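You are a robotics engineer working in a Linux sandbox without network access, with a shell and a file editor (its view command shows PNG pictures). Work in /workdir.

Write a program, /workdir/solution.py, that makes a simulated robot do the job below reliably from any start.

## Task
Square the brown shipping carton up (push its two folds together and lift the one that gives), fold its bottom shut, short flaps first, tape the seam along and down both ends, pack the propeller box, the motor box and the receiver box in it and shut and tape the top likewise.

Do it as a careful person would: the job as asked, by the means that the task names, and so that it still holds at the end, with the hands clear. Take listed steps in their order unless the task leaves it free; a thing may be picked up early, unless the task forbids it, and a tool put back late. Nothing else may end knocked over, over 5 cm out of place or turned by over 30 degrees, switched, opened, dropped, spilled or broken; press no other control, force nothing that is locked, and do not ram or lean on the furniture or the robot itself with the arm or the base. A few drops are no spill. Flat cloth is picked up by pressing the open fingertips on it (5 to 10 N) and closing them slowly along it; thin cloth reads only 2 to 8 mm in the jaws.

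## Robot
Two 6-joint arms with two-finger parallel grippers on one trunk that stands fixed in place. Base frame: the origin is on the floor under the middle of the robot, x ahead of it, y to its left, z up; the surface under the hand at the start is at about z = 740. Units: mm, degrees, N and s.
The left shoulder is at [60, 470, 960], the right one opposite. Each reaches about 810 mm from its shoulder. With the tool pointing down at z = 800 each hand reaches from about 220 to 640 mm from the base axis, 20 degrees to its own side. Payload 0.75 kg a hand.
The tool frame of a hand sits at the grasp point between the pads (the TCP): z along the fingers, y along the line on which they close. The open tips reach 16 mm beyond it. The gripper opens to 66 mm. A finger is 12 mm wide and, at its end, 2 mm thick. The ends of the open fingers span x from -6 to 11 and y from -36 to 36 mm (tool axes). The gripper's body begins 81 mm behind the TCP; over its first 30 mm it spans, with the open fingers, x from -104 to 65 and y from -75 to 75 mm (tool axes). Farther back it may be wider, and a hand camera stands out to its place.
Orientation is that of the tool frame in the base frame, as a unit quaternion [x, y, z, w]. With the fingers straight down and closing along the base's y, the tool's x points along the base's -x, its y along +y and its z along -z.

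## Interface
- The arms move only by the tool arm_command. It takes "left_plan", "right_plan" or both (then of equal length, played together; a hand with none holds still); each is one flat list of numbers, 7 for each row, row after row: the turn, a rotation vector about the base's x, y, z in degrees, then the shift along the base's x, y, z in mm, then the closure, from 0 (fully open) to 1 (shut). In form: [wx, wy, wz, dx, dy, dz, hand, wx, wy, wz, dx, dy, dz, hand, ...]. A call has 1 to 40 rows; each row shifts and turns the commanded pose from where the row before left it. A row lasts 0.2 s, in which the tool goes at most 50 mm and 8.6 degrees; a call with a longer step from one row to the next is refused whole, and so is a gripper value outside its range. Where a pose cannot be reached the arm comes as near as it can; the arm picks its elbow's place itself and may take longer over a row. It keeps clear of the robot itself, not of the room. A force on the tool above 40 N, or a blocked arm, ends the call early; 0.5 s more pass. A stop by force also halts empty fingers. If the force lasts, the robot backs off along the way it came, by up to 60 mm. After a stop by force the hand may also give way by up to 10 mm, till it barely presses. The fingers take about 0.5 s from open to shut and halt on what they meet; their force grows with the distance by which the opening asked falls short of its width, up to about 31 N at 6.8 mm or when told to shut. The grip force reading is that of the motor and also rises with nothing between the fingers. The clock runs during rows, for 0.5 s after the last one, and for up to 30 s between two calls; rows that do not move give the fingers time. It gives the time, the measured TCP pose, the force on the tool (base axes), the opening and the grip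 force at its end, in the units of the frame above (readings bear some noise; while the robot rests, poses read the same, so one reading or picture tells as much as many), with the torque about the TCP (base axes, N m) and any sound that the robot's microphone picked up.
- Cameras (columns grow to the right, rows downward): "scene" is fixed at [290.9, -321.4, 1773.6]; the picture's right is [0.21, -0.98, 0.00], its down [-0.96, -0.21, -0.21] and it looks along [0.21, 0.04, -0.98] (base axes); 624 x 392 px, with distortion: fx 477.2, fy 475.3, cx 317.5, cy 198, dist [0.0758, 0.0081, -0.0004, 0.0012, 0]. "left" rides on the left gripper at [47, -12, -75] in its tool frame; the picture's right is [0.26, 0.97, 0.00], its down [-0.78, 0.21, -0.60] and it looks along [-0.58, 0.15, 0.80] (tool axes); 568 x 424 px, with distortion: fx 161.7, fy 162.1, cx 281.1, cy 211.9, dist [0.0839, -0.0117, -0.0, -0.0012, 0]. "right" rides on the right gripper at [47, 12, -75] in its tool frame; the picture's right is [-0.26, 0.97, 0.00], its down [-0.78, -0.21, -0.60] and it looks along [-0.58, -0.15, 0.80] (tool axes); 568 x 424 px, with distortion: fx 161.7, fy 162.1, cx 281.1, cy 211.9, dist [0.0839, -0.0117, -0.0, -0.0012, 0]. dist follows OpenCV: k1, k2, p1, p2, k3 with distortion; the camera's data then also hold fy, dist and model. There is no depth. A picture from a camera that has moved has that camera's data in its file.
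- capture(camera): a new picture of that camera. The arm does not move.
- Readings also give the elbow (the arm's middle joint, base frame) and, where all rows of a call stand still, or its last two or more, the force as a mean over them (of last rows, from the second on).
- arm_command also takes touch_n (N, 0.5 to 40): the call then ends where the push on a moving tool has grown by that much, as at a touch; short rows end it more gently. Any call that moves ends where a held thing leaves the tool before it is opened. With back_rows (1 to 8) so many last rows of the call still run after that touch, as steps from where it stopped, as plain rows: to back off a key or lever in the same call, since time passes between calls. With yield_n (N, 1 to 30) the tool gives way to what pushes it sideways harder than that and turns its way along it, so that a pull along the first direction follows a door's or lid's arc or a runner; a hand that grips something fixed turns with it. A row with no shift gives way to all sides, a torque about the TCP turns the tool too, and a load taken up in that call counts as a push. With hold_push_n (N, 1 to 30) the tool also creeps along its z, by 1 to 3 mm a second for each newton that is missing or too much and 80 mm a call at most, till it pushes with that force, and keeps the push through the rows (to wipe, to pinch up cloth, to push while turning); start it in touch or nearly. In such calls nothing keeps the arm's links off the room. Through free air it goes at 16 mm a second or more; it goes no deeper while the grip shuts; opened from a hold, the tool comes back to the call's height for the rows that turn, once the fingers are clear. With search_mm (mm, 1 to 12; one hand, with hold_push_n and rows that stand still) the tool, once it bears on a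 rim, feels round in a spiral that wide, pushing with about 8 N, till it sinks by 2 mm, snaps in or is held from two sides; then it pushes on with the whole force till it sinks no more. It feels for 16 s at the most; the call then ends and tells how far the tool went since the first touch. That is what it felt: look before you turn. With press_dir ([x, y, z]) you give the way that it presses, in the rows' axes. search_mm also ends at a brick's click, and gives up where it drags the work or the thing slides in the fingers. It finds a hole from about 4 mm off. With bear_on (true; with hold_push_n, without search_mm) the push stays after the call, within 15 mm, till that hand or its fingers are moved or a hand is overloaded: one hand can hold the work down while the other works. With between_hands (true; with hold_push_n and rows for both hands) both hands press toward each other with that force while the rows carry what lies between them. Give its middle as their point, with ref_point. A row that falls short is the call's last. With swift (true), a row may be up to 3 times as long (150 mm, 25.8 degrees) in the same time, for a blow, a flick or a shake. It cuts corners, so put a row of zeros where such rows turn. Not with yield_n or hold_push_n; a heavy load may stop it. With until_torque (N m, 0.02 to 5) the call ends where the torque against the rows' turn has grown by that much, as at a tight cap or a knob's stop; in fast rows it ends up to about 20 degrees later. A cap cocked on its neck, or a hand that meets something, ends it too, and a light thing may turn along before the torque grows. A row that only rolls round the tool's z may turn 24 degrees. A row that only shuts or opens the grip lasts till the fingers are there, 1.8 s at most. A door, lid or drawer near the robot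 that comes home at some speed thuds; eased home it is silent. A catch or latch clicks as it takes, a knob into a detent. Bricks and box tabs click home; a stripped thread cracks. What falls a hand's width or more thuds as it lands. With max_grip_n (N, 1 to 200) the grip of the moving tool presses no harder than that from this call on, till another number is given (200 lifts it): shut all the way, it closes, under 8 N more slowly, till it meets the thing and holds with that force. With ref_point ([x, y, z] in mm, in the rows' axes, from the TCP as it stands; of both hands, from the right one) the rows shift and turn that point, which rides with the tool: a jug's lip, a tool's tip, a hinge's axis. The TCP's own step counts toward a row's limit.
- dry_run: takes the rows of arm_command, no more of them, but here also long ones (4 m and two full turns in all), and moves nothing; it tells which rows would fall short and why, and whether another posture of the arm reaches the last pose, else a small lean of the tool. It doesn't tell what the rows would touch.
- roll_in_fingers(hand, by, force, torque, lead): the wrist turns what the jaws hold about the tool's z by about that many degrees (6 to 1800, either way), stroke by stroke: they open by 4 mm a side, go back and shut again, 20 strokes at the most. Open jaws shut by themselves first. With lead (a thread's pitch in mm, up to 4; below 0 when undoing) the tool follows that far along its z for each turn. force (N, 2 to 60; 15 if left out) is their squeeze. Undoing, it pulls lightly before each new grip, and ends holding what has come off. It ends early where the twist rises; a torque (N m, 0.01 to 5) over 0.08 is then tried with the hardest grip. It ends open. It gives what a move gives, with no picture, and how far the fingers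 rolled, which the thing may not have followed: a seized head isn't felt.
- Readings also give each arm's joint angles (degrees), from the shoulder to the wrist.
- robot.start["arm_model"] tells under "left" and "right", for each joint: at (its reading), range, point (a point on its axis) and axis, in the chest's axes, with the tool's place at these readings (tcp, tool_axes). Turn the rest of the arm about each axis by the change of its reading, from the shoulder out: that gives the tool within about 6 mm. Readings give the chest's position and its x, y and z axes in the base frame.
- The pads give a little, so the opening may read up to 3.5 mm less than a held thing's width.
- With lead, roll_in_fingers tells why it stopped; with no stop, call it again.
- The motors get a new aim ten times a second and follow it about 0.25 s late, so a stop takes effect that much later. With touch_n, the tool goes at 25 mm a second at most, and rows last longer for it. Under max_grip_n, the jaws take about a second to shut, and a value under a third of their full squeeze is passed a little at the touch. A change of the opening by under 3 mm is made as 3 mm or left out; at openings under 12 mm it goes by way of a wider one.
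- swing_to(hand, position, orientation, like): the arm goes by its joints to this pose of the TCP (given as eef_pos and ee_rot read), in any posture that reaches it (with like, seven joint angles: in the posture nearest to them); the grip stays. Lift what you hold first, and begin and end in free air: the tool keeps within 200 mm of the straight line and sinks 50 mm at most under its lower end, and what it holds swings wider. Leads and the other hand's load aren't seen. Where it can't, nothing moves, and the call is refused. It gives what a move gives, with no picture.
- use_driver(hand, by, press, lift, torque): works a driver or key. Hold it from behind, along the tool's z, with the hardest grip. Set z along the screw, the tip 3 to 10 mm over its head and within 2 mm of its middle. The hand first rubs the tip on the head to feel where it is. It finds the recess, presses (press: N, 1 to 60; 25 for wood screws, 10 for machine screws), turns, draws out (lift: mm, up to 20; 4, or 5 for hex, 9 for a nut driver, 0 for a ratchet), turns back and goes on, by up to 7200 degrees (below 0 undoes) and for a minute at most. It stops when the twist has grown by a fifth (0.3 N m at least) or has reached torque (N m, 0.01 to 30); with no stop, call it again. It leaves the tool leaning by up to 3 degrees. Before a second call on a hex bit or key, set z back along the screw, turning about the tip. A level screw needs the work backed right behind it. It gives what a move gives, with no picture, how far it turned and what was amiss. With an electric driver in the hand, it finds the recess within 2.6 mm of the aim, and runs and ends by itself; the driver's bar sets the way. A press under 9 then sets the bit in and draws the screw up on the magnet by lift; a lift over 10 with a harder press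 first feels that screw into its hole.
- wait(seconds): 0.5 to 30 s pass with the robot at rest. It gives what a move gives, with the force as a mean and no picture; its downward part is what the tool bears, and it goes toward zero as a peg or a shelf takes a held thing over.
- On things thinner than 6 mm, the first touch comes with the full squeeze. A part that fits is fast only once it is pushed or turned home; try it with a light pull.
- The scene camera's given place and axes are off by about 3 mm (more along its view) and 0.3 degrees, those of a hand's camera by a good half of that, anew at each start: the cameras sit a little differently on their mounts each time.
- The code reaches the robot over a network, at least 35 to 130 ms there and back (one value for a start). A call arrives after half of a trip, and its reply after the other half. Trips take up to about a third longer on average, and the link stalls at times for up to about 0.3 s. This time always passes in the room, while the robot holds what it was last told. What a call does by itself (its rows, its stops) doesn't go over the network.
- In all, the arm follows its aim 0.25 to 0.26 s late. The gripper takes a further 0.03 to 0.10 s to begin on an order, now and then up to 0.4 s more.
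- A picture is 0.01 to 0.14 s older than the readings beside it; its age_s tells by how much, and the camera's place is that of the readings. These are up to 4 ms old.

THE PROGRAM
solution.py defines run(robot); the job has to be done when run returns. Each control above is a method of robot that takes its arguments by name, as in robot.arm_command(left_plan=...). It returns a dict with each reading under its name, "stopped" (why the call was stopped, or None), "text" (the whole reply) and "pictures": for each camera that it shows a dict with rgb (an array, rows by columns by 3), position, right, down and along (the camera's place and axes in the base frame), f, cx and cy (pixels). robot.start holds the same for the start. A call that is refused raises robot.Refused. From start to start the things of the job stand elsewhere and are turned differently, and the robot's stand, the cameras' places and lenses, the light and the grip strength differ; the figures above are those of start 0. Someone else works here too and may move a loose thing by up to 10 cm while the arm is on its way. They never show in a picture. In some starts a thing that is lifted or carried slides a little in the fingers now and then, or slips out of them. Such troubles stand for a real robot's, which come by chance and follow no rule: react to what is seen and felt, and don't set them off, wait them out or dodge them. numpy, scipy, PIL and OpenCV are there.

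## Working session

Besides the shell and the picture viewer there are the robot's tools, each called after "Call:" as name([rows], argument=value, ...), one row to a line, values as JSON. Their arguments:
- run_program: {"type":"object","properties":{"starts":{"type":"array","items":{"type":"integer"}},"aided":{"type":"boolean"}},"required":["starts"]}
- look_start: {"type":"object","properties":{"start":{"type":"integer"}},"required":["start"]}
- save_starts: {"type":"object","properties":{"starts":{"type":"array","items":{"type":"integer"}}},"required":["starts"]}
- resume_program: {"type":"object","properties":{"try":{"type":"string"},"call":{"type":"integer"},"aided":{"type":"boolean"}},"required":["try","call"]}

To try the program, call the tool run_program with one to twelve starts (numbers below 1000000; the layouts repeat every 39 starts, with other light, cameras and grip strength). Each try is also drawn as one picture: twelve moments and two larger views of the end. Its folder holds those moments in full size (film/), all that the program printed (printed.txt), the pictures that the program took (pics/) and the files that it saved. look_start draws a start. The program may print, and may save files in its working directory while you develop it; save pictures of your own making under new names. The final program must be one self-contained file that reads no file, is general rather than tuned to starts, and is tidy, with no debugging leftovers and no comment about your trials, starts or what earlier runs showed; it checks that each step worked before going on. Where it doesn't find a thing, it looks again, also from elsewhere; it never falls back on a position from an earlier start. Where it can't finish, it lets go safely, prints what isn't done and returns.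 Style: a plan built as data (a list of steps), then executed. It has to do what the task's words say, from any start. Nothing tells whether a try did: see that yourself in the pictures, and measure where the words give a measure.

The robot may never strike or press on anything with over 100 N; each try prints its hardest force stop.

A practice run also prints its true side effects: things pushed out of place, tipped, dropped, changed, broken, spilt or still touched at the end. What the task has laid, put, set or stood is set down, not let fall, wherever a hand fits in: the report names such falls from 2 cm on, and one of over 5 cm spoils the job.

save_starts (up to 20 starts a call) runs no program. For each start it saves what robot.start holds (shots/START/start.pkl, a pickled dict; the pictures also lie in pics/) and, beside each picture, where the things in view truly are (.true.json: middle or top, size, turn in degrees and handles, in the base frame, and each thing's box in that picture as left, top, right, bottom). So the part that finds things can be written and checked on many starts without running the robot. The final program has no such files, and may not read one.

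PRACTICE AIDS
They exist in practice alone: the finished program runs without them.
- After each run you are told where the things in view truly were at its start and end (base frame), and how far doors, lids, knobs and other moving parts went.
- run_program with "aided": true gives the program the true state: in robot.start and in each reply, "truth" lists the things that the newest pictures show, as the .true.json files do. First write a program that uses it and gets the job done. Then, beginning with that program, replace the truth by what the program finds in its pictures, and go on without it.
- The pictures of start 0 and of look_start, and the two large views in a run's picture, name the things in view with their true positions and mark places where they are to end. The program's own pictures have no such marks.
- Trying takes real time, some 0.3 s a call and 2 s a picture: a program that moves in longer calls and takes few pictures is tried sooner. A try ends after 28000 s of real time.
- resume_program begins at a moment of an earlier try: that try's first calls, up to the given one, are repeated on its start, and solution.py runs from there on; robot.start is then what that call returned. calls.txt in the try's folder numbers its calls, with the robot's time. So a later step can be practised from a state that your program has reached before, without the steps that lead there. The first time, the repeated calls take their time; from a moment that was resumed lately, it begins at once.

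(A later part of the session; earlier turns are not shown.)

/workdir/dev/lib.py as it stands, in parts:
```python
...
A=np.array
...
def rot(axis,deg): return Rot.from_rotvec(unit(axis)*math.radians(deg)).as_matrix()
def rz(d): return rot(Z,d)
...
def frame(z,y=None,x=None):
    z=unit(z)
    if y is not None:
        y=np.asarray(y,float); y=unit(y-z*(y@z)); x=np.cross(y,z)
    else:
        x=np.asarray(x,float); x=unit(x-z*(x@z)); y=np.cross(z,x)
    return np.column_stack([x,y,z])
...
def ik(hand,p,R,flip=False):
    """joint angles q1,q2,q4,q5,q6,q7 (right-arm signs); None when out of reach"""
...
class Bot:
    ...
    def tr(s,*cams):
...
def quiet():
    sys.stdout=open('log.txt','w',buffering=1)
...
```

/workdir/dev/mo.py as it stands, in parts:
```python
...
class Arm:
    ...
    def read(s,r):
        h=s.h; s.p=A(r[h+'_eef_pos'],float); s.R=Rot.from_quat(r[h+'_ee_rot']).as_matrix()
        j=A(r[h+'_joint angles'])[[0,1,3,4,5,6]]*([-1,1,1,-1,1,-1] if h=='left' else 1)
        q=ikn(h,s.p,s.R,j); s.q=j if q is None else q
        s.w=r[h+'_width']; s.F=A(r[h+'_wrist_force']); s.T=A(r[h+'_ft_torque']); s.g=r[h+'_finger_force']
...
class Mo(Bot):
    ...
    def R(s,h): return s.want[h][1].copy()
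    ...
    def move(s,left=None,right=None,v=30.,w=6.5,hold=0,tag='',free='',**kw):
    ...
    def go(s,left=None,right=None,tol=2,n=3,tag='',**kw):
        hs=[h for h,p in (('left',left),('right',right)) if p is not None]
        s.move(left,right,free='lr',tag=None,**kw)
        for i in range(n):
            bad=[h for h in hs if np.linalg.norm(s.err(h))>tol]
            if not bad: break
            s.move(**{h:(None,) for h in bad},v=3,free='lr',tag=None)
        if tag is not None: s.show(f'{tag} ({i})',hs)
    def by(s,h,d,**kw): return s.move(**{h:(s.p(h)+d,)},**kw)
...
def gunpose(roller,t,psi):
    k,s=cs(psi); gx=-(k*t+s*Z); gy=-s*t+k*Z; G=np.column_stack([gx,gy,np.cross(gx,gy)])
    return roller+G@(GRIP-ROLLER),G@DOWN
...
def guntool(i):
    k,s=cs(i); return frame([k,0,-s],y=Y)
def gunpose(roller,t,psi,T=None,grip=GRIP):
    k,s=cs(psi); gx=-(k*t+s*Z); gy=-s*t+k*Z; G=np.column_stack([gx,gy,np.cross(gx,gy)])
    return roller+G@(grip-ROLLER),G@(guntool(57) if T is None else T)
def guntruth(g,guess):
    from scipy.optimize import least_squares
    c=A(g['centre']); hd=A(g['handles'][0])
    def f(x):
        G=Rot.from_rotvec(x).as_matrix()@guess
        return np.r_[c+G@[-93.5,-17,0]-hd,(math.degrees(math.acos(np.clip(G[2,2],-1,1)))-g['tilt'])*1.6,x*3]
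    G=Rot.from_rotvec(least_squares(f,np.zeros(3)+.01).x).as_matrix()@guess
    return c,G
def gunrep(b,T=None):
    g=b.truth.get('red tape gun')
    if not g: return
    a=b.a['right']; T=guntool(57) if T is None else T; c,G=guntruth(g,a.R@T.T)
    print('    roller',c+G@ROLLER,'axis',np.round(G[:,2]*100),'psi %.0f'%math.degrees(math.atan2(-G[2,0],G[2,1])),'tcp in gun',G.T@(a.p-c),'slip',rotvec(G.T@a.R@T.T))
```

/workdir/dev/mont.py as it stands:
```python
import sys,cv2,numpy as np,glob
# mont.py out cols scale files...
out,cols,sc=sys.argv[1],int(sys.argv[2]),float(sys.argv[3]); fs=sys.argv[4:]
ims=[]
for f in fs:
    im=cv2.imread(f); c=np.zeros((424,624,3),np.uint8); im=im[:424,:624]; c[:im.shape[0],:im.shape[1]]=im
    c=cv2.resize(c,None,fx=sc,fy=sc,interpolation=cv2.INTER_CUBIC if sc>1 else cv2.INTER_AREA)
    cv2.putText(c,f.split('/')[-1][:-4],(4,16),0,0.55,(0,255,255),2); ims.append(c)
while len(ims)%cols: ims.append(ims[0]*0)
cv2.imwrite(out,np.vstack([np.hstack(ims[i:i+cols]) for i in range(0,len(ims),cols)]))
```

```bash
cd /workdir; dev/L grep -v truth | cut -c1-170; P=$(ls -d runs/* | tail -1)/pics; ls $P | grep png | tr '\n' ' '; python3 dev/mont.py v/a.png 4 0.7 $(ls $P/*.png | tail -n 16)
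```

```text
/workdir/runs/027_start25
==== 45 25
[28.3]  (2)   r p[ 434.1 -150.7  952. ] e[-0.7  1.3 -0.2] er[-0.1  0.   0.1] F[  3.1   1.6 -10.3] T[-16  33 -15] w21.8 g23.2
[32.5]    r p[ 436.8 -149.7  915.8] e[ 2.   2.3 13.6] er[-0.4 -3.7  1.5] F[0.9 0.3 6.4] T[-25 -47  -7] w21.8 g22.7
    roller [ 565.3 -144.2  765.6] axis [   2. -100.   -0.] psi 40 tcp in gun [-53.5 -17.5   2.5] slip [ 4.1 -7.4 -6.1]
[35.1]    r p[ 387.7 -149.5  914.5] e[ 2.9  2.5 12.3] er[-0.3 -3.6  1. ] F[ 6.7  3.8 -3.9] T[-26 -38   4] w21.8 g23.5
    roller [ 517.5 -146.1  765.3] axis [   1. -100.   -0.] psi 39 tcp in gun [-53.5 -17.3   1.9] slip [ 3.9 -7.2 -6.8]
[38.8]    r p[ 364.2 -152.3  974.6] e[-0.6 -0.3  2.4] er[-0.  -0.1 -0.3] F[ 3.9  0.7 -9.8] T[18 27 17] w21.8 g22.5
    roller [ 482.5 -150.3  815.8] axis [  -2. -100.   -2.] psi 44 tcp in gun [-53.7 -17.2   2.1] slip [ 3.  -7.1 -5.9]
==== 45 45
[42.0]  (1)   r p[ 434.1 -151.6  954. ] e[-0.7  0.4  1.8] er[ 0.2 -0.2  0.1] F[-5.7 -4.2 -0.6] T[-24  23 -10] w21.8 g23.6
[47.2]    r p[ 438.  -147.9  895.6] e[ 3.2  4.1 13.4] er[-0.6 -4.8  1.8] F[1.1 1.2 7.2] T[-16 -75  -1] w23.8 g23.8
    roller [ 584.2 -144.   764.2] axis [   1. -100.   -0.] psi 32 tcp in gun [-52.2 -16.6   2.3] slip [  2.8  -7.  -12.8]
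[49.9]    r p[ 389.8 -149.5  895.3] e[ 5.   2.5 13.1] er[-0.5 -4.8  1.3] F[ 5.6  4.5 -1.3] T[-18 -66   2] w23.8 g22.6
    roller [ 537.4 -145.9  766.1] axis [   1. -100.   -0.] psi 31 tcp in gun [-51.8 -17.3   1.9] slip [  3.2  -7.3 -13.4]
[54.3]    r p[ 365.1 -151.6  972.1] e[ 0.3  0.4 -0.1] er[-0.2 -0.  -0.6] F[  3.5   1.4 -11.7] T[26 30  6] w21.8 g23.6
    roller [ 481.1 -152.7  810.6] axis [  -3. -100.   -0.] psi 45 tcp in gun [-54.5 -17.2   1.9] slip [ 3.8 -6.7 -5. ]
==== 70 30
[58.7]  (1)   r p[ 513.9 -151.4  984.9] e[-0.3  0.6 -0.8] er[-0.2 -0.2  0.5] F[-9.1 -3.1 -4.7] T[-13  -2 -14] w21.8 g23.0
[63.1]    r p[ 519.2 -146.8  958.5] e[ 5.   5.2 27.8] er[ 1.5 -3.9  0.7] F[-1.  -0.5 16.1] T[ -5 -28  15] w21.8 g22.7
    roller [ 567.4 -148.5  765.3] axis [   1. -100.    2.] psi 66 tcp in gun [-54.4 -14.7   1.3] slip [ 5.1 -4.7 -5.3]
[65.7]    r p[ 471.2 -151.8  949.8] e[ 7.   0.2 19.1] er[ 0.3 -4.6  1.3] F[8.4 1.8 4.7] T[ 10 -65  18] w23.4 g22.8
    roller [ 544.5 -151.   765.3] axis [  -0. -100.   -0.] psi 58 tcp in gun [-53.7 -14.5   0.8] slip [  3.   -6.6 -12.1]
[69.5]    r p[ 444.3 -150.4 1002. ] e[ 0.1  1.6 -3.7] er[-0.4  0.3  0.2] F[ 2.8  1.3 -9.6] T[  4  12 -22] w21.8 g23.3
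    roller [ 481.2 -153.6  805.8] axis [   1. -100.    2.] psi 69 tcp in gun [-55.  -15.1  -0.1] slip [ 4.9 -6.6 -5.9]
==== 25 30
[73.4]  (1)   r p[ 386.7 -151.6  903.4] e[0.4 0.4 0.4] er[ 0.3  0.4 -0.5] F[0.4 2.1 1.7] T[-14  51 -10] w21.8 g22.9
[77.7]    r p[ 391.7 -148.9  857.2] e[5.4 3.1 9.2] er[-0.8 -4.3  0.5] F[-2.3 -1.3  6.4] T[-21 -40  -3] w21.8 g23.3
    roller [ 564.7 -144.7  764.6] axis [  -0. -100.   -2.] psi 19 tcp in gun [-52.1 -18.5   3.1] slip [ 2.5 -7.3 -6.4]
[80.4]    r p[ 341.2 -149.3  856. ] e[4.9 2.7 8. ] er[-0.7 -4.1  0.6] F[ 3.5  2.6 -6.5] T[-27 -33  13] w22.2 g23.0
    roller [ 515.8 -145.7  765. ] axis [  -0. -100.   -2.] psi 18 tcp in gun [-52.7 -18.2   2.5] slip [ 2.5 -7.2 -7.3]
                                                ~~~~~~~~~~^^^^^^^^^^^^^^^^^^^^^^^^^^^^^^^^^^^^^^^^^^^^^^^^^^^^^^^^^
  File "/workdir/dev/mo.py", line 20, in row
    if q is None or (q<LIM[:,0]).any() or (q>LIM[:,1]).any() or abs(q-s.qg).max()>60: raise ValueError(f'{s.h} cannot reach {p} {q} from {s.qg}')
                                                                                      ^^^^^^^^^^^^^^^^^^^^^^^^^^^^^^^^^^^^^^^^^^^^^^^^^^^^^^^^^^^
ValueError: right cannot reach [ 327.5 -152.   880.8] [ 47.9  18.9 147.7 175.2  61.7 -62.8] from [ 47.7  20.2 147.4 175.   62.7 -62.9]
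024_right.png 025_left.png 026_right.png 032_left.png 034_left.png 037_left.png 038_scene.png 043_left.png 045_left.png 048_left.png 049_scene.png 054_left.png 056_left.png 059_left.png 060_scene.png 065_left.png 067_left.png 
```

View /workdir/v/a.png

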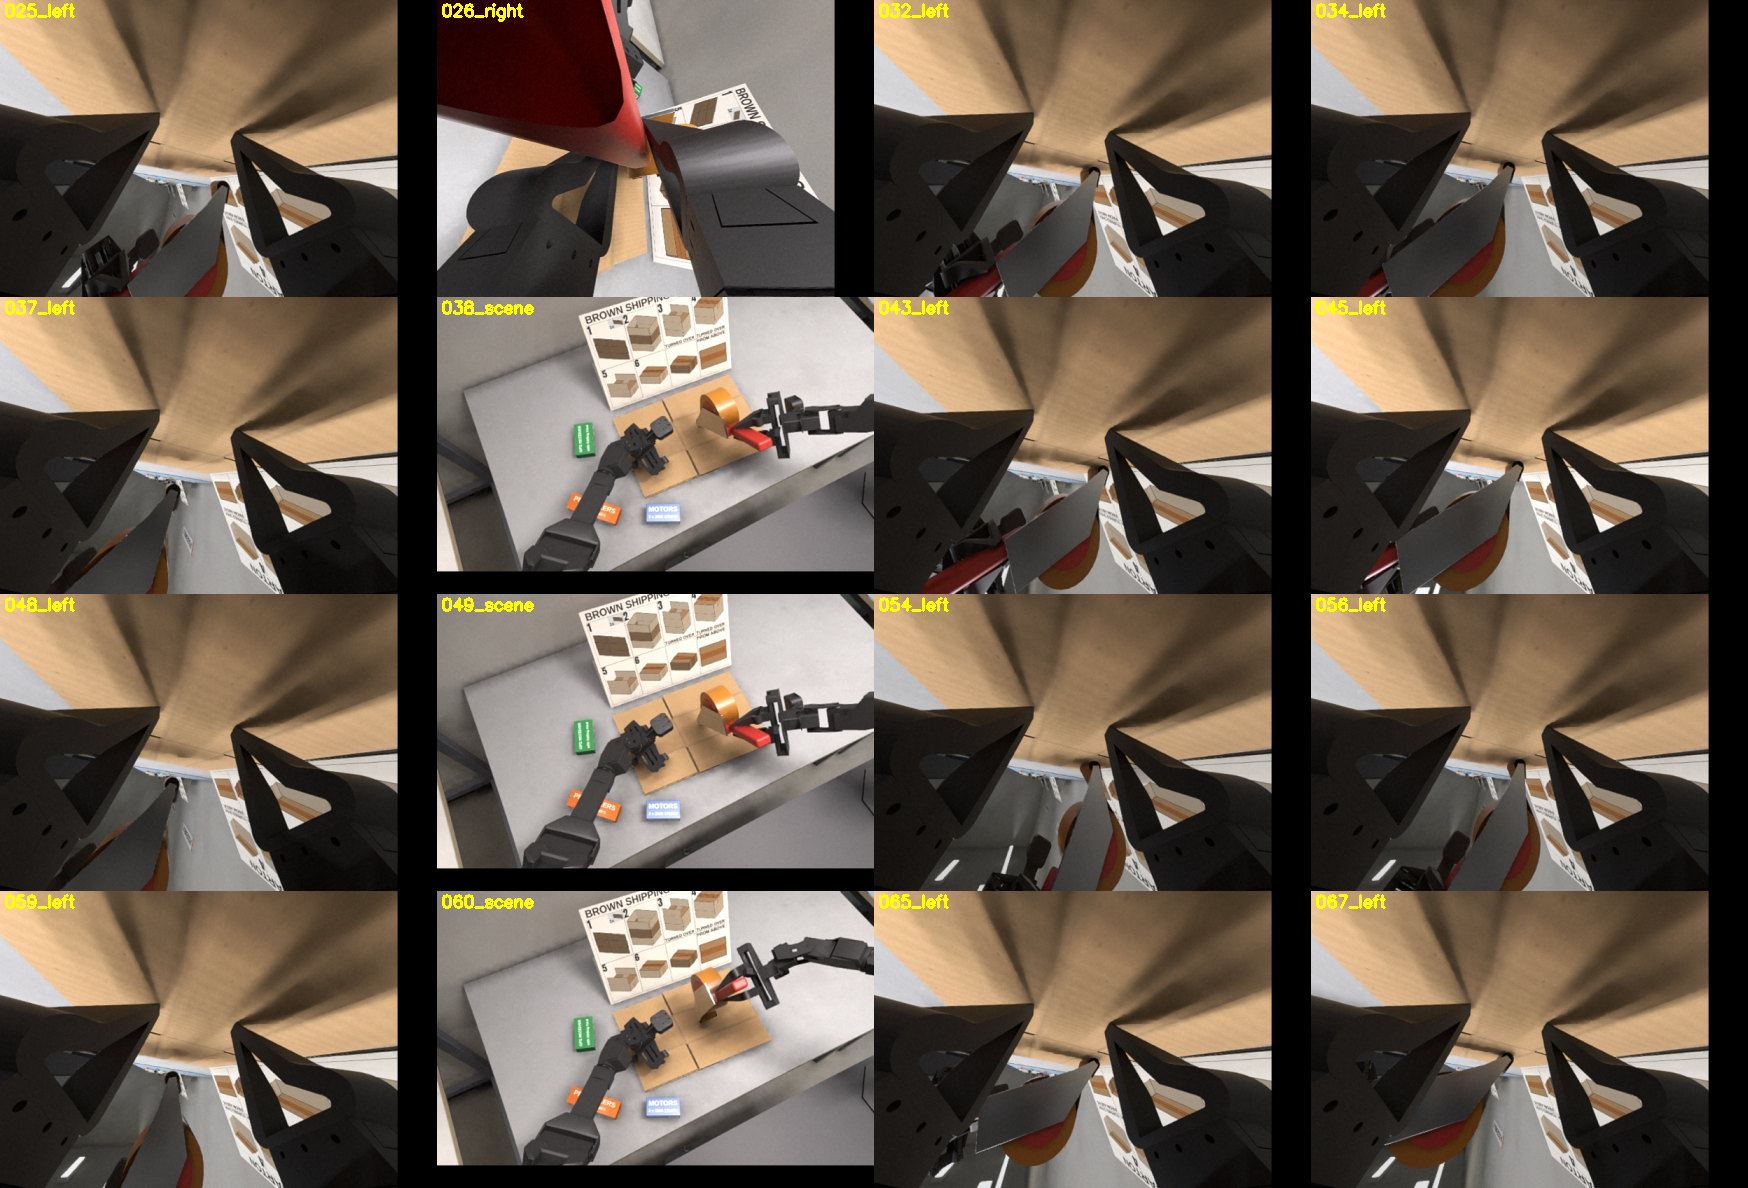

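```bash
cd /workdir; cat > solution.py <<'EOF'
import sys; sys.path.insert(0,'/workdir/dev')
from mo import *
def run(robot):
    quiet(); b=Mo(robot,'/workdir/runs/024_start25/state.pkl'); t=rz(-4)@-X
    b.tr('left','right'); a=b.a['right']; c,G=guntruth(b.truth['red tape gun'],a.R@guntool(57).T); T=G.T@a.R; gr=G.T@(a.p-c)
    RL=frame([0,-.75,-.66],y=[1,0,0])
    b.by('left',Z*50); b.go(left=(A([490,92,790]),RL,0)); b.move(left=(A([490,92,748]),),v=3)
    P=lambda x,z,psi:gunpose(A([498,13,z])-t*(x-498),t,psi,T,gr)
    for psi,dep,x0,x1 in ((45,25,500,430),(65,25,500,430),(65,25,600,500)):
        print('====',psi,dep)
        b.go(right=P(x0,800,psi),v=20)
        b.move(right=P(x0,762-dep,psi),v=4,hold=5); b.tr('left'); gunrep(b)
        b.move(right=P(x1,762-dep,psi),v=5); b.tr('left'); gunrep(b)
        b.move(right=P(x1,810,psi),v=5); b.tr('left','scene'); gunrep(b)
EOF
```

```text
(no output)
```

Call:
resume_program(try="024_start25", call=18, aided=true)

```text
start 25: the program crashed; ended at 33 s after 7 calls; force stops 0; side effects: spares carton left is still touched; spares gun is still touched; picture: runs/028_start25/film.png
truly, at the start (base frame, mm): brown shipping carton middle [496.0, -22.0, 742.0], turned -94.0 degrees; propeller box middle [405.0, 236.0, 757.0], turned -135.0 degrees; brown shipping carton inside top [452.0, -19.0, 828.0], turned -94.0 degrees; motor box middle [308.0, 76.0, 760.0], turned -116.0 degrees; receiver box middle [609.0, 184.0, 755.0], turned -19.0 degrees; brown shipping carton left bottom flap middle [409.0, 19.0, 749.0], turned to 0.0 degrees (shut 90.0, open 0.0); brown shipping carton front bottom flap middle [402.0, -16.0, 742.0], turned to 0.0 degrees (shut 90.0, open 0.0); brown shipping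 carton left wall middle [498.0, 13.0, 749.0], turned to 2.0 degrees (shut 90.0, open 0.0); brown shipping carton back bottom flap middle [391.0, -185.0, 752.0], turned to 0.0 degrees (shut 90.0, open 0.0); brown shipping carton back wall middle [485.0, -192.0, 752.0], turned to 178.0 degrees (shut 90.0, open 0.0); brown shipping carton left top flap middle [588.0, 7.0, 749.0], turned to 0.0 degrees (shut 90.0, open 0.0); brown shipping carton front top flap middle [590.0, -29.0, 742.0], turned to 0.0 degrees (shut 90.0, open 0.0)
truly, at the end (base frame, mm): propeller box middle [405.0, 236.0, 757.0], turned -135.0 degrees; brown shipping carton inside top [454.0, -22.0, 828.0], turned -94.0 degrees; motor box middle [308.0, 76.0, 760.0], turned -116.0 degrees; receiver box middle [609.0, 184.0, 755.0], turned -19.0 degrees; red tape gun middle [505.0, -160.0, 923.0], turned 10.0 degrees; brown shipping carton left wall middle [500.0, 11.0, 749.0], turned to 2.0 degrees (shut 90.0, open 0.0); brown shipping carton left bottom flap middle [411.0, 16.0, 748.0], turned to 0.2 degrees (shut 90.0, open 0.0); brown shipping carton left top flap middle [590.0, 5.0, 749.0], turned to 0.0 degrees (shut 90.0, open 0.0); brown shipping carton front bottom flap middle [405.0, -18.0, 742.0], turned to 0.0 degrees (shut 90.0, open 0.0); brown shipping carton front top flap middle [592.0, -31.0, 742.0], turned to 0.0 degrees (shut 90.0, open 0.0); brown shipping carton back wall middle [487.0, -194.0, 752.0], turned to 178.0 degrees (shut 90.0, open 0.0); brown shipping carton back bottom flap middle [393.0, -188.0, 752.0], turned to 0.0 degrees (shut 90.0, open 0.0); brown shipping carton back top flap middle [581.0, -200.0, 752.0], turned to 0.0 degrees (shut 90.0, open 0.0);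 leaflet middle [750.0, -143.0, 873.0], turned -94.0 degrees
truly, parts that move: brown shipping carton left bottom flap turns from 90 (shut) to 0 (open) degrees: 0 at the start, 0 to 0.3 on the way, 0.2 at the end; brown shipping carton front bottom flap turns from 90 (shut) to 0 (open) degrees: 0 at the start, 0 to 0 on the way, 0 at the end; brown shipping carton left wall turns from 90 (shut) to 0 (open) degrees: 2 at the start, 2 to 2 on the way, 2 at the end; brown shipping carton back bottom flap turns from 90 (shut) to 0 (open) degrees: 0 at the start, 0 to 0 on the way, 0 at the end; brown shipping carton back wall turns from 90 (shut) to 0 (open) degrees: 178 at the start, 178 to 178 on the way, 178 at the end; brown shipping carton left top flap turns from 90 (shut) to 0 (open) degrees: 0 at the start, 0 to 0 on the way, 0 at the end; brown shipping carton front top flap turns from 90 (shut) to 0 (open) degrees: 0 at the start, 0 to 0 on the way, 0 at the end; brown shipping carton back top flap turns from 90 (shut) to 0 (open) degrees: 0 at the start, 0 to 0 on the way, 0 at the end
Traceback (most recent call last):
  File "solution.py", line 11, in run
    b.go(right=P(x0,800,psi),v=20)
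    ~~~~^^^^^^^^^^^^^^^^^^^^^^^^^^
  File "/workdir/dev/mo.py", line 67, in go
    s.move(left,right,free='lr',tag=None,**kw)
    ~~~~~~^^^^^^^^^^^^^^^^^^^^^^^^^^^^^^^^^^^^
  File "/workdir/dev/mo.py", line 53, in move
    for t in np.arange(1,k+1)/k: rows[h].append(s.a[h].row(p0+t*d,Rot.from_rotvec(np.radians(rv*t)).as_matrix()@R0))
                                                ~~~~~~~~~~^^^^^^^^^^^^^^^^^^^^^^^^^^^^^^^^^^^^^^^^^^^^^^^^^^^^^^^^^
  File "/workdir/dev/mo.py", line 20, in row
    if q is None or (q<LIM[:,0]).any() or (q>LIM[:,1]).any() or abs(q-s.qg).max()>60: raise ValueError(f'{s.h} cannot reach {p} {q} from {s.qg}')
                                                                                      ^^^^^^^^^^^^^^^^^^^^^^^^^^^^^^^^^^^^^^^^^^^^^^^^^^^^^^^^^^^
ValueError: right cannot reach [391.1   1.7 960.5] [ 54.7  19.  106.9 175.2   9.8 -42.3] from [ 52.   17.7 109.6 160.2  12.2 -29.4]
```

```bash
cd /workdir; dev/L grep -v truth | cut -c1-170; P=$(ls -d runs/* | tail -1)/pics; python3 dev/mont.py v/a.png 4 0.7 $(ls $P/*.png | tail -n 12)
```

```text
/workdir/runs/028_start25
[26.0]    l p[467.8  10.4 794.9] e[-2.2  0.4 -7.1] er[ 0.4  0.5 -0.1] F[ 7.4 -7.3 -5.5] T[-18 -17  12] w65.9 g0.2
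[29.5]  (2)   l p[489.4  90.9 790.9] e[-0.6 -1.1  0.9] er[-0.1  0.4  0. ] F[-1.  -0.6 -5. ] T[  6 -12  25] w65.9 g0.0
[33.0]    l p[497.4  87.6 763.7] e[ 7.4 -4.4 15.7] er[-1.4 -1.3  0.2] F[-6.4  3.1 11.9] T[ -3   9 -16] w65.9 g0.1
==== 45 25
                                                ~~~~~~~~~~^^^^^^^^^^^^^^^^^^^^^^^^^^^^^^^^^^^^^^^^^^^^^^^^^^^^^^^^^
  File "/workdir/dev/mo.py", line 20, in row
    if q is None or (q<LIM[:,0]).any() or (q>LIM[:,1]).any() or abs(q-s.qg).max()>60: raise ValueError(f'{s.h} cannot reach {p} {q} from {s.qg}')
                                                                                      ^^^^^^^^^^^^^^^^^^^^^^^^^^^^^^^^^^^^^^^^^^^^^^^^^^^^^^^^^^^
ValueError: right cannot reach [391.1   1.7 960.5] [ 54.7  19.  106.9 175.2   9.8 -42.3] from [ 52.   17.7 109.6 160.2  12.2 -29.4]
```

View /workdir/v/a.png

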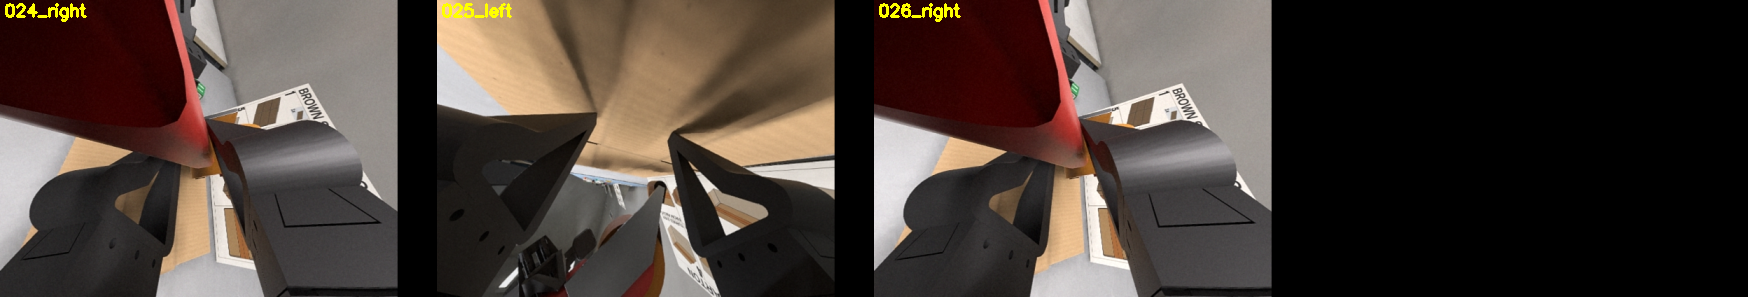

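```bash
cd /workdir; cat > /tmp/k.py <<'EOF'
import sys; sys.path.insert(0,'/workdir/dev')
from mo import *
T=rot(X,4.5)@rot(Y,-7.5)@rot(Z,-4.7)@guntool(57); gr=A([-54.5,-17,2]); t=rz(-4)@-X
for psi in (45,55,65,75):
    print(psi,[list(map(int,ik('right',*gunpose(A([498,13,z])-t*(x-498),t,psi,T,gr)))) for x,z in ((600,800),(500,800),(500,740),(430,740),(430,810))])
EOF
python3 /tmp/k.py
```

```text
45 [[46, 29, 88, 98, 7, 32], [57, 20, 103, -161, 8, -63], [57, 27, 106, -171, 17, -53], [66, 23, 113, -150, 22, -68], [66, 14, 110, -126, 13, -93]]
55 [[42, 32, 76, 47, 19, 89], [51, 21, 95, 50, 8, 89], [51, 27, 98, 123, 7, 16], [60, 21, 107, -174, 8, -40], [60, 14, 103, -12, 3, 157]]
65 [[38, 39, 59, 38, 36, 105], [46, 25, 84, 41, 23, 104], [46, 29, 88, 61, 17, 83], [53, 23, 100, 73, 9, 74], [53, 17, 94, 33, 16, 115]]
75 [[34, 53, 29, 35, 57, 119], [41, 31, 70, 40, 38, 112], [41, 35, 76, 50, 31, 100], [47, 26, 90, 55, 23, 97], [47, 21, 84, 39, 30, 115]]
```

```bash
cd /workdir; sed -i 's/for psi,dep,x0,x1 in .*/for psi,dep,x0,x1 in ((70,20,500,430),(68,20,590,500)):/' solution.py; python3 - <<'EOF'
import re
s=open('/workdir/solution.py').read()
s=s.replace("    for psi,dep","    b.move(right=gunpose(A([520,-150,810]),t,70,T,gr))\n    for psi,dep")
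open('/workdir/solution.py','w').write(s)
EOF
```

```text
(no output)
```

Call:
resume_program(try="024_start25", call=18, aided=true)

```text
start 25: the program ran to its end; ended at 66 s after 28 calls; force stops 0; side effects: spares carton left is still touched; spares gun is still touched; picture: runs/029_start25/film.png
truly, at the start (base frame, mm): brown shipping carton middle [496.0, -22.0, 742.0], turned -94.0 degrees; propeller box middle [405.0, 236.0, 757.0], turned -135.0 degrees; brown shipping carton inside top [452.0, -19.0, 828.0], turned -94.0 degrees; motor box middle [308.0, 76.0, 760.0], turned -116.0 degrees; receiver box middle [609.0, 184.0, 755.0], turned -19.0 degrees; brown shipping carton left bottom flap middle [409.0, 19.0, 749.0], turned to 0.0 degrees (shut 90.0, open 0.0); brown shipping carton front bottom flap middle [402.0, -16.0, 742.0], turned to 0.0 degrees (shut 90.0, open 0.0); brown shipping carton left wall middle [498.0, 13.0, 749.0], turned to 2.0 degrees (shut 90.0, open 0.0); brown shipping carton back bottom flap middle [391.0, -185.0, 752.0], turned to 0.0 degrees (shut 90.0, open 0.0); brown shipping carton back wall middle [485.0, -192.0, 752.0], turned to 178.0 degrees (shut 90.0, open 0.0); brown shipping carton left top flap middle [588.0, 7.0, 749.0], turned to 0.0 degrees (shut 90.0, open 0.0); brown shipping carton front top flap middle [590.0, -29.0, 742.0], turned to 0.0 degrees (shut 90.0, open 0.0)
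truly, at the end (base frame, mm): brown shipping carton middle [498.0, -25.0, 742.0], turned -94.0 degrees; propeller box middle [405.0, 236.0, 757.0], turned -135.0 degrees; brown shipping carton inside top [454.0, -22.0, 828.0], turned -94.0 degrees; motor box middle [308.0, 76.0, 760.0], turned -116.0 degrees; receiver box middle [609.0, 184.0, 755.0], turned -19.0 degrees; red tape gun middle [493.0, 10.0, 952.0], turned -13.0 degrees; brown shipping carton left wall middle [501.0, 10.0, 749.0], turned to 2.0 degrees (shut 90.0, open 0.0); brown shipping carton left bottom flap middle [411.0, 16.0, 748.0], turned to 0.2 degrees (shut 90.0, open 0.0); brown shipping carton left top flap middle [590.0, 4.0, 748.0], turned to 0.2 degrees (shut 90.0, open 0.0); brown shipping carton front bottom flap middle [405.0, -18.0, 742.0], turned to 0.1 degrees (shut 90.0, open 0.0); brown shipping carton front top flap middle [592.0, -31.0, 742.0], turned to 0.0 degrees (shut 90.0, open 0.0); brown shipping carton back wall middle [487.0, -194.0, 752.0], turned to 178.0 degrees (shut 90.0, open 0.0); brown shipping carton back bottom flap middle [393.0, -188.0, 752.0], turned to 0.0 degrees (shut 90.0, open 0.0); brown shipping carton back top flap middle [581.0, -200.0, 752.0], turned to 0.0 degrees (shut 90.0, open 0.0); leaflet middle [750.0, -143.0, 873.0], turned -94.0 degrees
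truly, parts that move: brown shipping carton left bottom flap turns from 90 (shut) to 0 (open) degrees: 0 at the start, 0 to 0.3 on the way, 0.2 at the end; brown shipping carton front bottom flap turns from 90 (shut) to 0 (open) degrees: 0 at the start, 0 to 0.1 on the way, 0.1 at the end; brown shipping carton left wall turns from 90 (shut) to 0 (open) degrees: 2 at the start, 2 to 2 on the way, 2 at the end; brown shipping carton back bottom flap turns from 90 (shut) to 0 (open) degrees: 0 at the start, 0 to 0 on the way, 0 at the end; brown shipping carton back wall turns from 90 (shut) to 0 (open) degrees: 178 at the start, 178 to 178 on the way, 178 at the end; brown shipping carton left top flap turns from 90 (shut) to 0 (open) degrees: 0 at the start, 0 to 0.3 on the way, 0.2 at the end; brown shipping carton front top flap turns from 90 (shut) to 0 (open) degrees: 0 at the start, 0 to 0 on the way, 0 at the end; brown shipping carton back top flap turns from 90 (shut) to 0 (open) degrees: 0 at the start, 0 to 0 on the way, 0 at the end
```

```bash
cd /workdir; dev/L grep -v truth | cut -c1-170; P=$(ls -d runs/* | tail -1)/pics; python3 dev/mont.py v/a.png 4 0.7 $(ls $P/*.png | tail -n 8)
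```

```text
/workdir/runs/029_start25
[26.0]    l p[468.1  10.2 795.7] e[-1.9  0.2 -6.3] er[ 0.3  0.3 -0.1] F[ 8.5 -8.2 -5.4] T[-19 -17  12] w65.9 g0.2
[29.1]  (2)   l p[490.2  91.5 790.7] e[ 0.2 -0.5  0.7] er[-0.2 -0.1 -0.2] F[-0.6 -0.5 -5.1] T[  6 -12  25] w65.9 g0.0
[32.6]    l p[496.7  86.8 763.6] e[ 6.7 -5.2 15.6] er[-1.5 -1.3  0.1] F[-6.5  3.5 11.2] T[-10   7 -21] w65.9 g0.1
[34.2]    r p[ 482.  -149.2 1003.4] e[-2.1  0.3 -2.3] er[-0.5 -0.1  0.6] F[-9.4 -3.7 -4.4] T[  7   8 -20] w21.8 g22.6
==== 70 20
[37.7]  (1)   r p[464.8  12.4 994.2] e[ 0.7 -1.  -1.5] er[-0.5 -0.2  0.1] F[-4.6 -5.3 -5.6] T[  8  15 -10] w21.8 g22.7
[42.3]    r p[463.6  20.4 958.2] e[-0.5  7.  20.5] er[ 1.4 -2.1  0.7] F[-1.4 -1.  11.7] T[-13   5  23] w21.8 g22.8
    roller [503.9  11.4 762. ] axis [  -6. -100.    3.] psi 68 tcp in gun [-55.8 -14.7   0.4] slip [ 5.4 -3.7 -4.8]
[45.7]    r p[401.6  20.4 953.9] e[ 7.3  2.2 16.2] er[ 0.5 -3.8  1. ] F[6.2 6.5 3.3] T[ -9 -41  24] w22.2 g23.2
    roller [457.   10.7 762. ] axis [  -6. -100.    3.] psi 63 tcp in gun [-55.2 -14.3   0.3] slip [ 5.1 -4.6 -7.7]
[49.1]    r p[394.1  20.5 996.1] e[-0.2  2.3 -9.6] er[-0.9  0.6  0.1] F[  2.9   3.7 -10.3] T[ 17   8 -15] w21.8 g22.4
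    roller [425.8   7.2 798. ] axis [  -8. -100.    5.] psi 71 tcp in gun [-56.5 -15.3  -0.4] slip [ 4.6 -5.  -4.8]
==== 68 20
[54.5]  (2)   r p[546.1   7.6 988.2] e[-1.   0.  -6.1] er[-0.4  0.3  0.1] F[-0.2  0.9 -7.9] T[ 21  11 -17] w21.8 g23.3
[58.7]    r p[549.2  11.8 956.2] e[ 2.1  4.2 19.9] er[ 1.1 -2.5  0.6] F[1.5 1.6 7.7] T[-29  -1  14] w21.8 g23.3
    roller [598.6   4.3 762.3] axis [  -9. -100.    2.] psi 65 tcp in gun [-55.6 -15.3   0.1] slip [ 3.9 -4.4 -4.8]
[62.9]    r p[466.   14.5 954.3] e[ 8.7  0.7 18. ] er[ 0.4 -3.8  0.8] F[8.8 6.8 1.5] T[-19 -34  25] w21.8 g23.4
    roller [521.1   4.5 761.9] axis [  -8. -100.    3.] psi 64 tcp in gun [-55.7 -15.    0.9] slip [ 4.6 -4.3 -5.4]
[66.3]    r p[458.3  15.7 998.3] e[ 1.   1.9 -6. ] er[-0.3  0.5 -0.1] F[  2.9   2.9 -10. ] T[ 23   5 -15] w21.8 g22.6
    roller [498.4   1.6 802.1] axis [-10. -99.   5.] psi 68 tcp in gun [-56.1 -15.2   0.1] slip [ 4.1 -4.2 -5.2]
```

View /workdir/v/a.png

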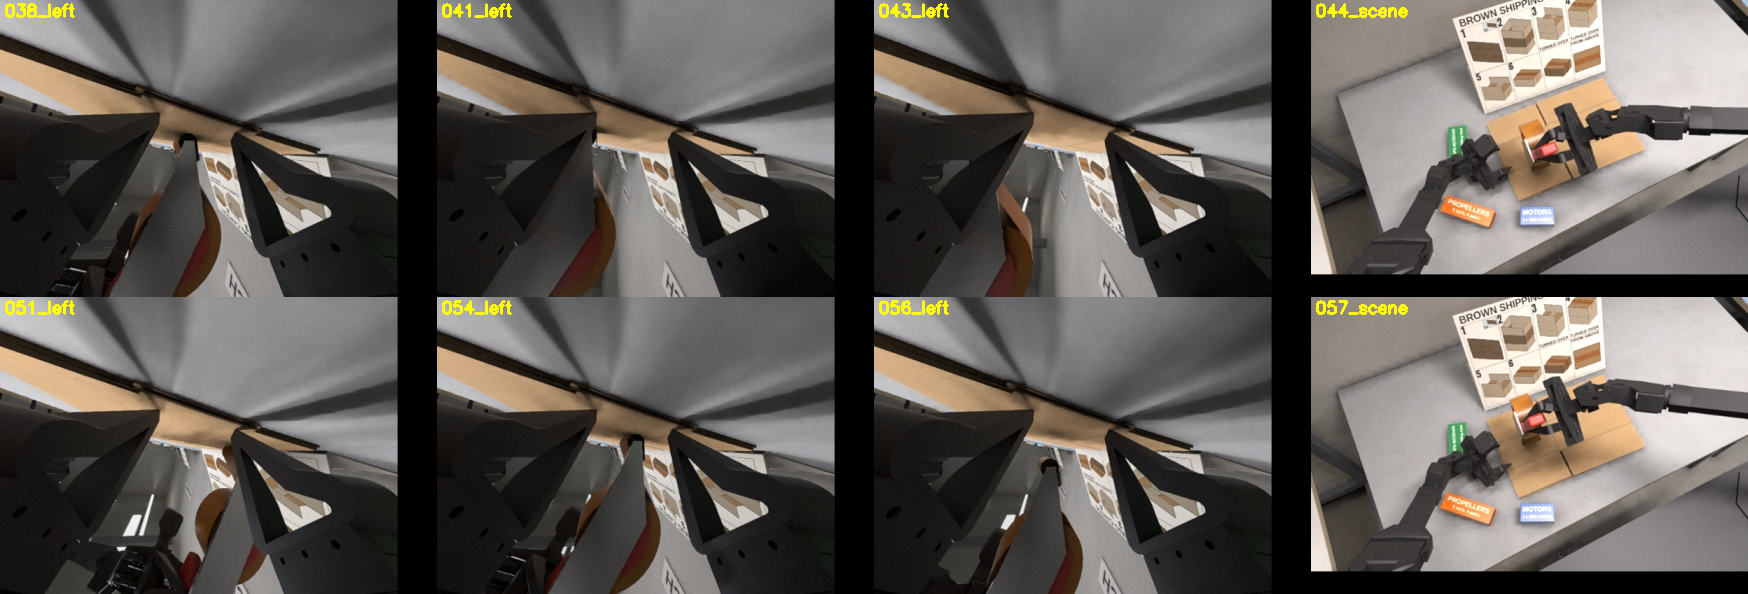

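```bash
cd /workdir
for r in 008_start3 010_start20 011_start20 012_start20; do echo == $r; ls runs/$r; (cat runs/$r/log.txt 2>/dev/null || cat runs/$r/printed.txt) | cut -c1-150 | tail -22; done
```

```text
== 008_start3
calls.txt
film
film.png
log.txt
pics
printed.txt
solution.py
    truth [447.0, -80.0, 756.0] -91.0 7 BBF=0 fBF=0 LBF=0 RBF=-0 BTF=0 fTF=0 LTF=0 RTF=-0 BW=178 LW=2 RW=2
[20.4] 35  
    r p[ 426.9 -365.1  836.5] e[  1.9 -18.2  -8.3] er[-0.4  1.5 -1.6] F[ -1.6 -11.6  -3.1] T[-320 -100   70] w7.4 g0.8
    truth [453.0, -72.0, 767.0] -92.0 12 BBF=0 fBF=0 LBF=0 RBF=-0 BTF=0 fTF=0 LTF=0 RTF=-0 BW=178 LW=2 RW=2
[22.1] 50  
    r p[ 432.  -343.4  868. ] e[  7.  -23.1  -5.6] er[-0.4  0.9 -2.6] F[ -2.3 -14.3  -0.6] T[-220  -40   70] w7.4 g0.5
    truth [460.0, -61.0, 778.0] -92.0 18 BBF=0 fBF=0 LBF=0 RBF=-0 BTF=0 fTF=0 LTF=0 RTF=-0 BW=178 LW=2 RW=2
   STOP stopped in row 7 (right hand): the arm was blocked (hand on something outside); the commanded pose is now the measured one
[24.5] 70 stopped in row 7 (right hand): t 
    r p[ 447.4 -325.1  897.4] e[0. 0. 0.] er[0. 0. 0.] F[-1.9 -0.9  0.4] T[170  20  20] w7.2 g0.1
    truth [470.0, -50.0, 787.0] -91.0 22 BBF=0 fBF=0 LBF=0 RBF=-0 BTF=0 fTF=0 LTF=0 RTF=-0 BW=178 LW=2 RW=2
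[27.9] 90  
    r p[ 445.  -260.7  906.7] e[ 20.  -42.4  -2.9] er[-0.4  0.4 -5.6] F[ -5.5 -22.2   4.6] T[240 120 440] w7.8 g1.9
    truth [500.0, 5.0, 790.0] -98.0 24 BBF=0 fBF=0 LBF=0 RBF=-0 BTF=0 fTF=0 LTF=0 RTF=-0 BW=178 LW=2 RW=2
   STOP stopped in row 4 (right hand): the arm was blocked (hand on something outside); the commanded pose is now the measured one
[29.7] 100 stopped in row 4 (right hand): t 
    r p[ 453.7 -243.9  910.7] e[0. 0. 0.] er[0. 0. 0.] F[-2.  -1.3  0.5] T[160  60 -10] w7.4 g0.5
    truth [510.0, 21.0, 791.0] -98.0 24 BBF=0 fBF=0 LBF=0 RBF=-0 BTF=0 fTF=0 LTF=0 RTF=-0 BW=178 LW=2 RW=2
[31.5]   
    r p[ 452.1 -341.7  934.1] e[-1.6  2.2 -6.6] er[ 0.4  1.1 -0.1] F[ 0.3  0.9 -5.7] T[-100  -80 -200] w7.2 g0.0
    truth [510.0, 10.0, 742.0] -98.0 0 BBF=0 fBF=-0 LBF=0 RBF=-0 fTF=-0 LTF=0 RTF=-0 BW=178 LW=2 RW=2
    truth [510.0, 10.0, 742.0] -98.0 0 BBF=0 fBF=-0 LBF=0 RBF=-0 fTF=-0 LTF=0 RTF=-0 BW=178 LW=2 RW=2
== 010_start20
calls.txt
film
film.png
log.txt
pics
printed.txt
solution.py
[25.6]   
    l p[367.1 111.3 776.3] e[ 1.2 -4.6  1.1] er[-0.7  0.2  0.9] F[-5.1  4.6  3.5] T[-150  210  -70] w0.0 g24.9
    r p[ 376.3 -235.   788.7] e[-1.8 -1.2  5.3] er[ 1.  -0.4 -0.5] F[-4.8 -2.5  3.9] T[150 170 180] w0.0 g24.9
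    truth [369.0, 26.0, 742.0] -88.0 0 BBF=0.0 fBF=0.0 LBF=0.0 RBF=-0.0 BTF=0.0 fTF=0.0 LTF=0.0 BW=178.0 LW=2.0 RW=2.0
[27.6]   
    r p[ 374.7 -235.5  799.5] e[-3.4 -1.7 -3.9] er[ 0.5  0.7 -0.9] F[-0.2  0.3 -7.2] T[ -70 -200 -170] w0.0 g24.8
    truth [369.0, 26.0, 742.0] -88.0 0 BBF=0.0 fBF=0.0 LBF=0.0 RBF=-0.0 BTF=0.0 fTF=0.0 LTF=0.0 BW=178.0 LW=2.0 RW=2.0
[31.6]   
    l p[365.1 150.8 775.6] e[ 0.6 -5.1  0.4] er[-0.8  0.4  1. ] F[-3.9  3.3  3.1] T[-130  170 -130] w0.0 g25.6
    r p[ 378.6 -274.8  784.1] e[-0.9 -1.   5.7] er[ 1.2 -0.2 -0.7] F[-4.5 -2.   4.8] T[110 170 220] w0.0 g25.0
    truth [369.0, 26.0, 742.0] -88.0 0 BBF=0.0 fBF=0.0 LBF=0.0 RBF=-0.0 BTF=0.0 fTF=0.0 LTF=0.0 BW=178.0 LW=2.0 RW=2.0
[34.3]   
    l p[365.7 130.6 777. ] e[ 0.5 -5.3  1.8] er[-0.9  0.2  0.9] F[-4.5  4.3  3.4] T[-150  230  -50] w0.0 g25.0
    r p[ 377.5 -254.5  784.1] e[-1.3 -0.7  5.7] er[ 1.1 -0.4 -0.4] F[-5.2 -2.1  3.9] T[100 180 180] w0.0 g24.7
    truth [369.0, 26.0, 742.0] -88.0 0 BBF=0.0 fBF=0.0 LBF=0.0 RBF=-0.0 BTF=0.0 fTF=0.0 LTF=0.0 BW=178.0 LW=2.0 RW=2.0
[37.0]   
    l p[367.2 110.4 776.3] e[ 1.3 -5.5  1.1] er[-0.8  0.4  1. ] F[-4.6  4.5  3.4] T[-160  220  -90] w0.0 g25.0
    r p[ 377.  -234.7  783.7] e[-1.1 -0.9  5.3] er[ 1.1 -0.3 -0.5] F[-5.4 -3.   4.1] T[100 110 160] w0.0 g25.3
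    truth [369.0, 26.0, 742.0] -88.0 0 BBF=0.0 fBF=0.0 LBF=0.0 RBF=-0.0 BTF=0.0 fTF=0.0 LTF=0.0 BW=178.0 LW=2.0 RW=2.0
[39.0]   
    r p[ 375.  -235.4  795.2] e[-3.1 -1.6 -3.2] er[ 0.5  0.5 -0.8] F[-0.1  0.1 -6.9] T[-100 -190 -170] w0.0 g25.1
    truth [369.0, 26.0, 742.0] -88.0 0 BBF=0.0 fBF=0.0 LBF=0.0 RBF=-0.0 BTF=0.0 fTF=0.0 LTF=0.0 BW=178.0 LW=2.0 RW=2.0
== 011_start20
calls.txt
film
film.png
log.txt
pics
printed.txt
solution.py
    r p[ 391.8 -274.3  764.2] e[-2.6 -3.   2.9] er[ 0.1 -0.  -0. ] F[-5.1 -2.9  3.4] T[ 80 200 180] w0.0 g24.8
    truth [374.0, -1.0, 743.0] -90.0 1 BBF=0.0 fBF=0.0 LBF=0.0 RBF=0.0 BTF=0.0 fTF=0.0 LTF=0.0 BW=178.0 LW=2.0 RW=2.0
   STOP stopped in row 8 (left hand): the force on the tool passed its limit at 40 N (the readings are from after the stop); the commanded pose is now
[20.0]  stopped in row 8 (left hand): th 
    l p[386.  141.5 755.2] e[0. 0. 0.] er[0. 0. 0.] F[ 0.6 -1.9 -0.8] T[ 100 -260   50] w0.0 g0.1
    r p[ 392.3 -250.8  764.8] e[0. 0. 0.] er[0. 0. 0.] F[ 3.9  2.4 -1.3] T[-20 -40 -80] w0.0 g25.0
    truth [373.0, 5.0, 743.0] -90.0 1 BBF=0.0 fBF=0.0 LBF=0.0 RBF=0.0 BTF=0.0 fTF=0.0 LTF=0.0 BW=178.0 LW=2.0 RW=2.0
[22.0]   
    r p[ 391.4 -253.   778.6] e[-0.9 -2.2 -6.2] er[-0.4  0.5 -0.1] F[ 5.3  2.3 -6.5] T[ -30 -210 -180] w0.0 g24.5
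    truth [373.0, 5.0, 742.0] -90.0 0 BBF=0.0 fBF=0.0 LBF=0.0 RBF=0.0 BTF=0.0 fTF=0.0 LTF=0.0 BW=178.0 LW=2.0 RW=2.0
[26.6]   
    l p[379.  153.5 756. ] e[-0.6  1.1  3.4] er[-0.2  0.1  0.1] F[-3.6  4.4  4. ] T[-150  200  -40] w0.0 g0.1
    r p[ 395.  -277.3  760.3] e[ 0.6 -6.   5. ] er[ 0.2 -0.4 -0.3] F[-5.2 -5.4 10. ] T[ 80 250 190] w0.0 g24.8
    truth [374.0, 6.0, 746.0] -90.0 2 BBF=0.0 fBF=0.0 LBF=0.0 BTF=0.0 fTF=0.0 LTF=0.0 BW=178.0 LW=2.0 RW=2.0
   STOP stopped in row 10 (left hand): the force on the tool passed its limit at 40 N (the readings are from after the stop); the commanded pose is no
[29.2]  stopped in row 10 (left hand): t 
    l p[389.1 139.6 754.6] e[0. 0. 0.] er[0. 0. 0.] F[-0.1 -0.3  0.9] T[  70 -230   70] w0.0 g0.0
    r p[ 401.  -250.2  760.9] e[0. 0. 0.] er[0. 0. 0.] F[2.8 1.3 1.5] T[ -70  -80 -110] w0.0 g25.3
    truth [378.0, 14.0, 746.0] -91.0 2 BBF=0.0 fBF=0.1 LBF=0.0 BTF=0.0 fTF=0.0 LTF=0.0 BW=178.0 LW=2.0 RW=2.0
[31.2]   
    r p[ 400.4 -252.6  774.8] e[-0.6 -2.4 -6.1] er[-0.4  0.4 -0. ] F[ 6.5  2.  -7.4] T[ -50 -170 -160] w0.0 g24.8
    truth [378.0, 13.0, 746.0] -91.0 2 BBF=0.0 fBF=0.1 LBF=0.0 BTF=0.0 fTF=0.0 LTF=0.0 BW=178.0 LW=2.0 RW=2.0
== 012_start20
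calls.txt
film
film.png
log.txt
pics
printed.txt
solution.py
    truth [372.0, 41.0, 744.0] -85.0 1 BBF=0.0 fBF=-0.0 LBF=0.0 RBF=-0.0 BTF=0.0 fTF=0.0 LTF=0.0 RTF=0.0 BW=178.0 LW=2.0 RW=2.0
   STOP stopped in row 8 (right hand): the arm was blocked (hand on something outside); the commanded pose is now the measured one
[19.5] 30 stopped in row 8 (right hand): t 
    l p[384.1 168.6 755.4] e[4.9 6.2 7.4] er[-0.4 -0.2  1.5] F[-4.7  8.8 15.9] T[ 110 -170    0] w0.0 g24.7
    r p[ 416.8 -245.2  760. ] e[0. 0. 0.] er[0. 0. 0.] F[ -8.5 -27.4  10.1] T[-120   80   50] w0.0 g24.8
: [246.1, -362.0, 1178.0]
right joints allow a turn about the tool's z of: [230.0, -110.0]

    truth [376.0, 44.0, 744.0] -84.0 1 BBF=0.0 fBF=-0.0 LBF=0.0 RBF=-0.0 BTF=0.0 fTF=0.0 LTF=0.0 RTF=0.0 BW=178.0 LW=2.0 RW=2.0
   STOP stopped in row 16 (right hand): the arm was blocked (hand on something outside); the commanded pose is now the measured one
[23.2] 30 stopped in row 16 (right hand):  
    l p[389.6 178.1 755.1] e[10.4 15.7  7.1] er[-0.2  0.5  3.2] F[-1.6  5.3  4.9] T[  50 -170  160] w0.0 g25.0
    r p[ 447.4 -232.8  760.1] e[0. 0. 0.] er[0. 0. 0.] F[ -6.5 -17.3   5.5] T[-150   90   60] w0.0 g24.4
: [260.1, -352.7, 1160.0]
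right joints allow a turn about the tool's z of: [220.0, -120.0]

    truth [389.0, 53.0, 744.0] -80.0 1 BBF=0.0 fBF=-0.0 LBF=0.0 RBF=0.0 BTF=0.0 fTF=0.0 LTF=0.0 RTF=0.0 BW=178.0 LW=2.0 RW=2.0
    truth [389.0, 53.0, 744.0] -80.0 1 BBF=0.0 fBF=-0.0 LBF=0.0 RBF=0.0 BTF=0.0 fTF=0.0 LTF=0.0 RTF=0.0 BW=178.0 LW=2.0 RW=2.0
[25.9]   
    l p[393.5 183.  755.2] e[14.3 20.6  7.2] er[-0.5  0.5  3.9] F[-1.8  6.1  6.8] T[  90 -100  160] w0.0 g24.9
    r p[ 471.4 -222.8  778.4] e[24.  10.  -1.7] er[-1.8 -0.3 -4.3] F[ -6.4 -22.1   1.6] T[  50 -250  -50] w0.0 g25.1
    truth [399.0, 58.0, 749.0] -77.0 1 BBF=0.0 fBF=-0.0 LBF=0.0 RBF=0.0 BTF=0.0 fTF=0.0 LTF=0.0 BW=178.0 LW=2.0 RW=2.0
```

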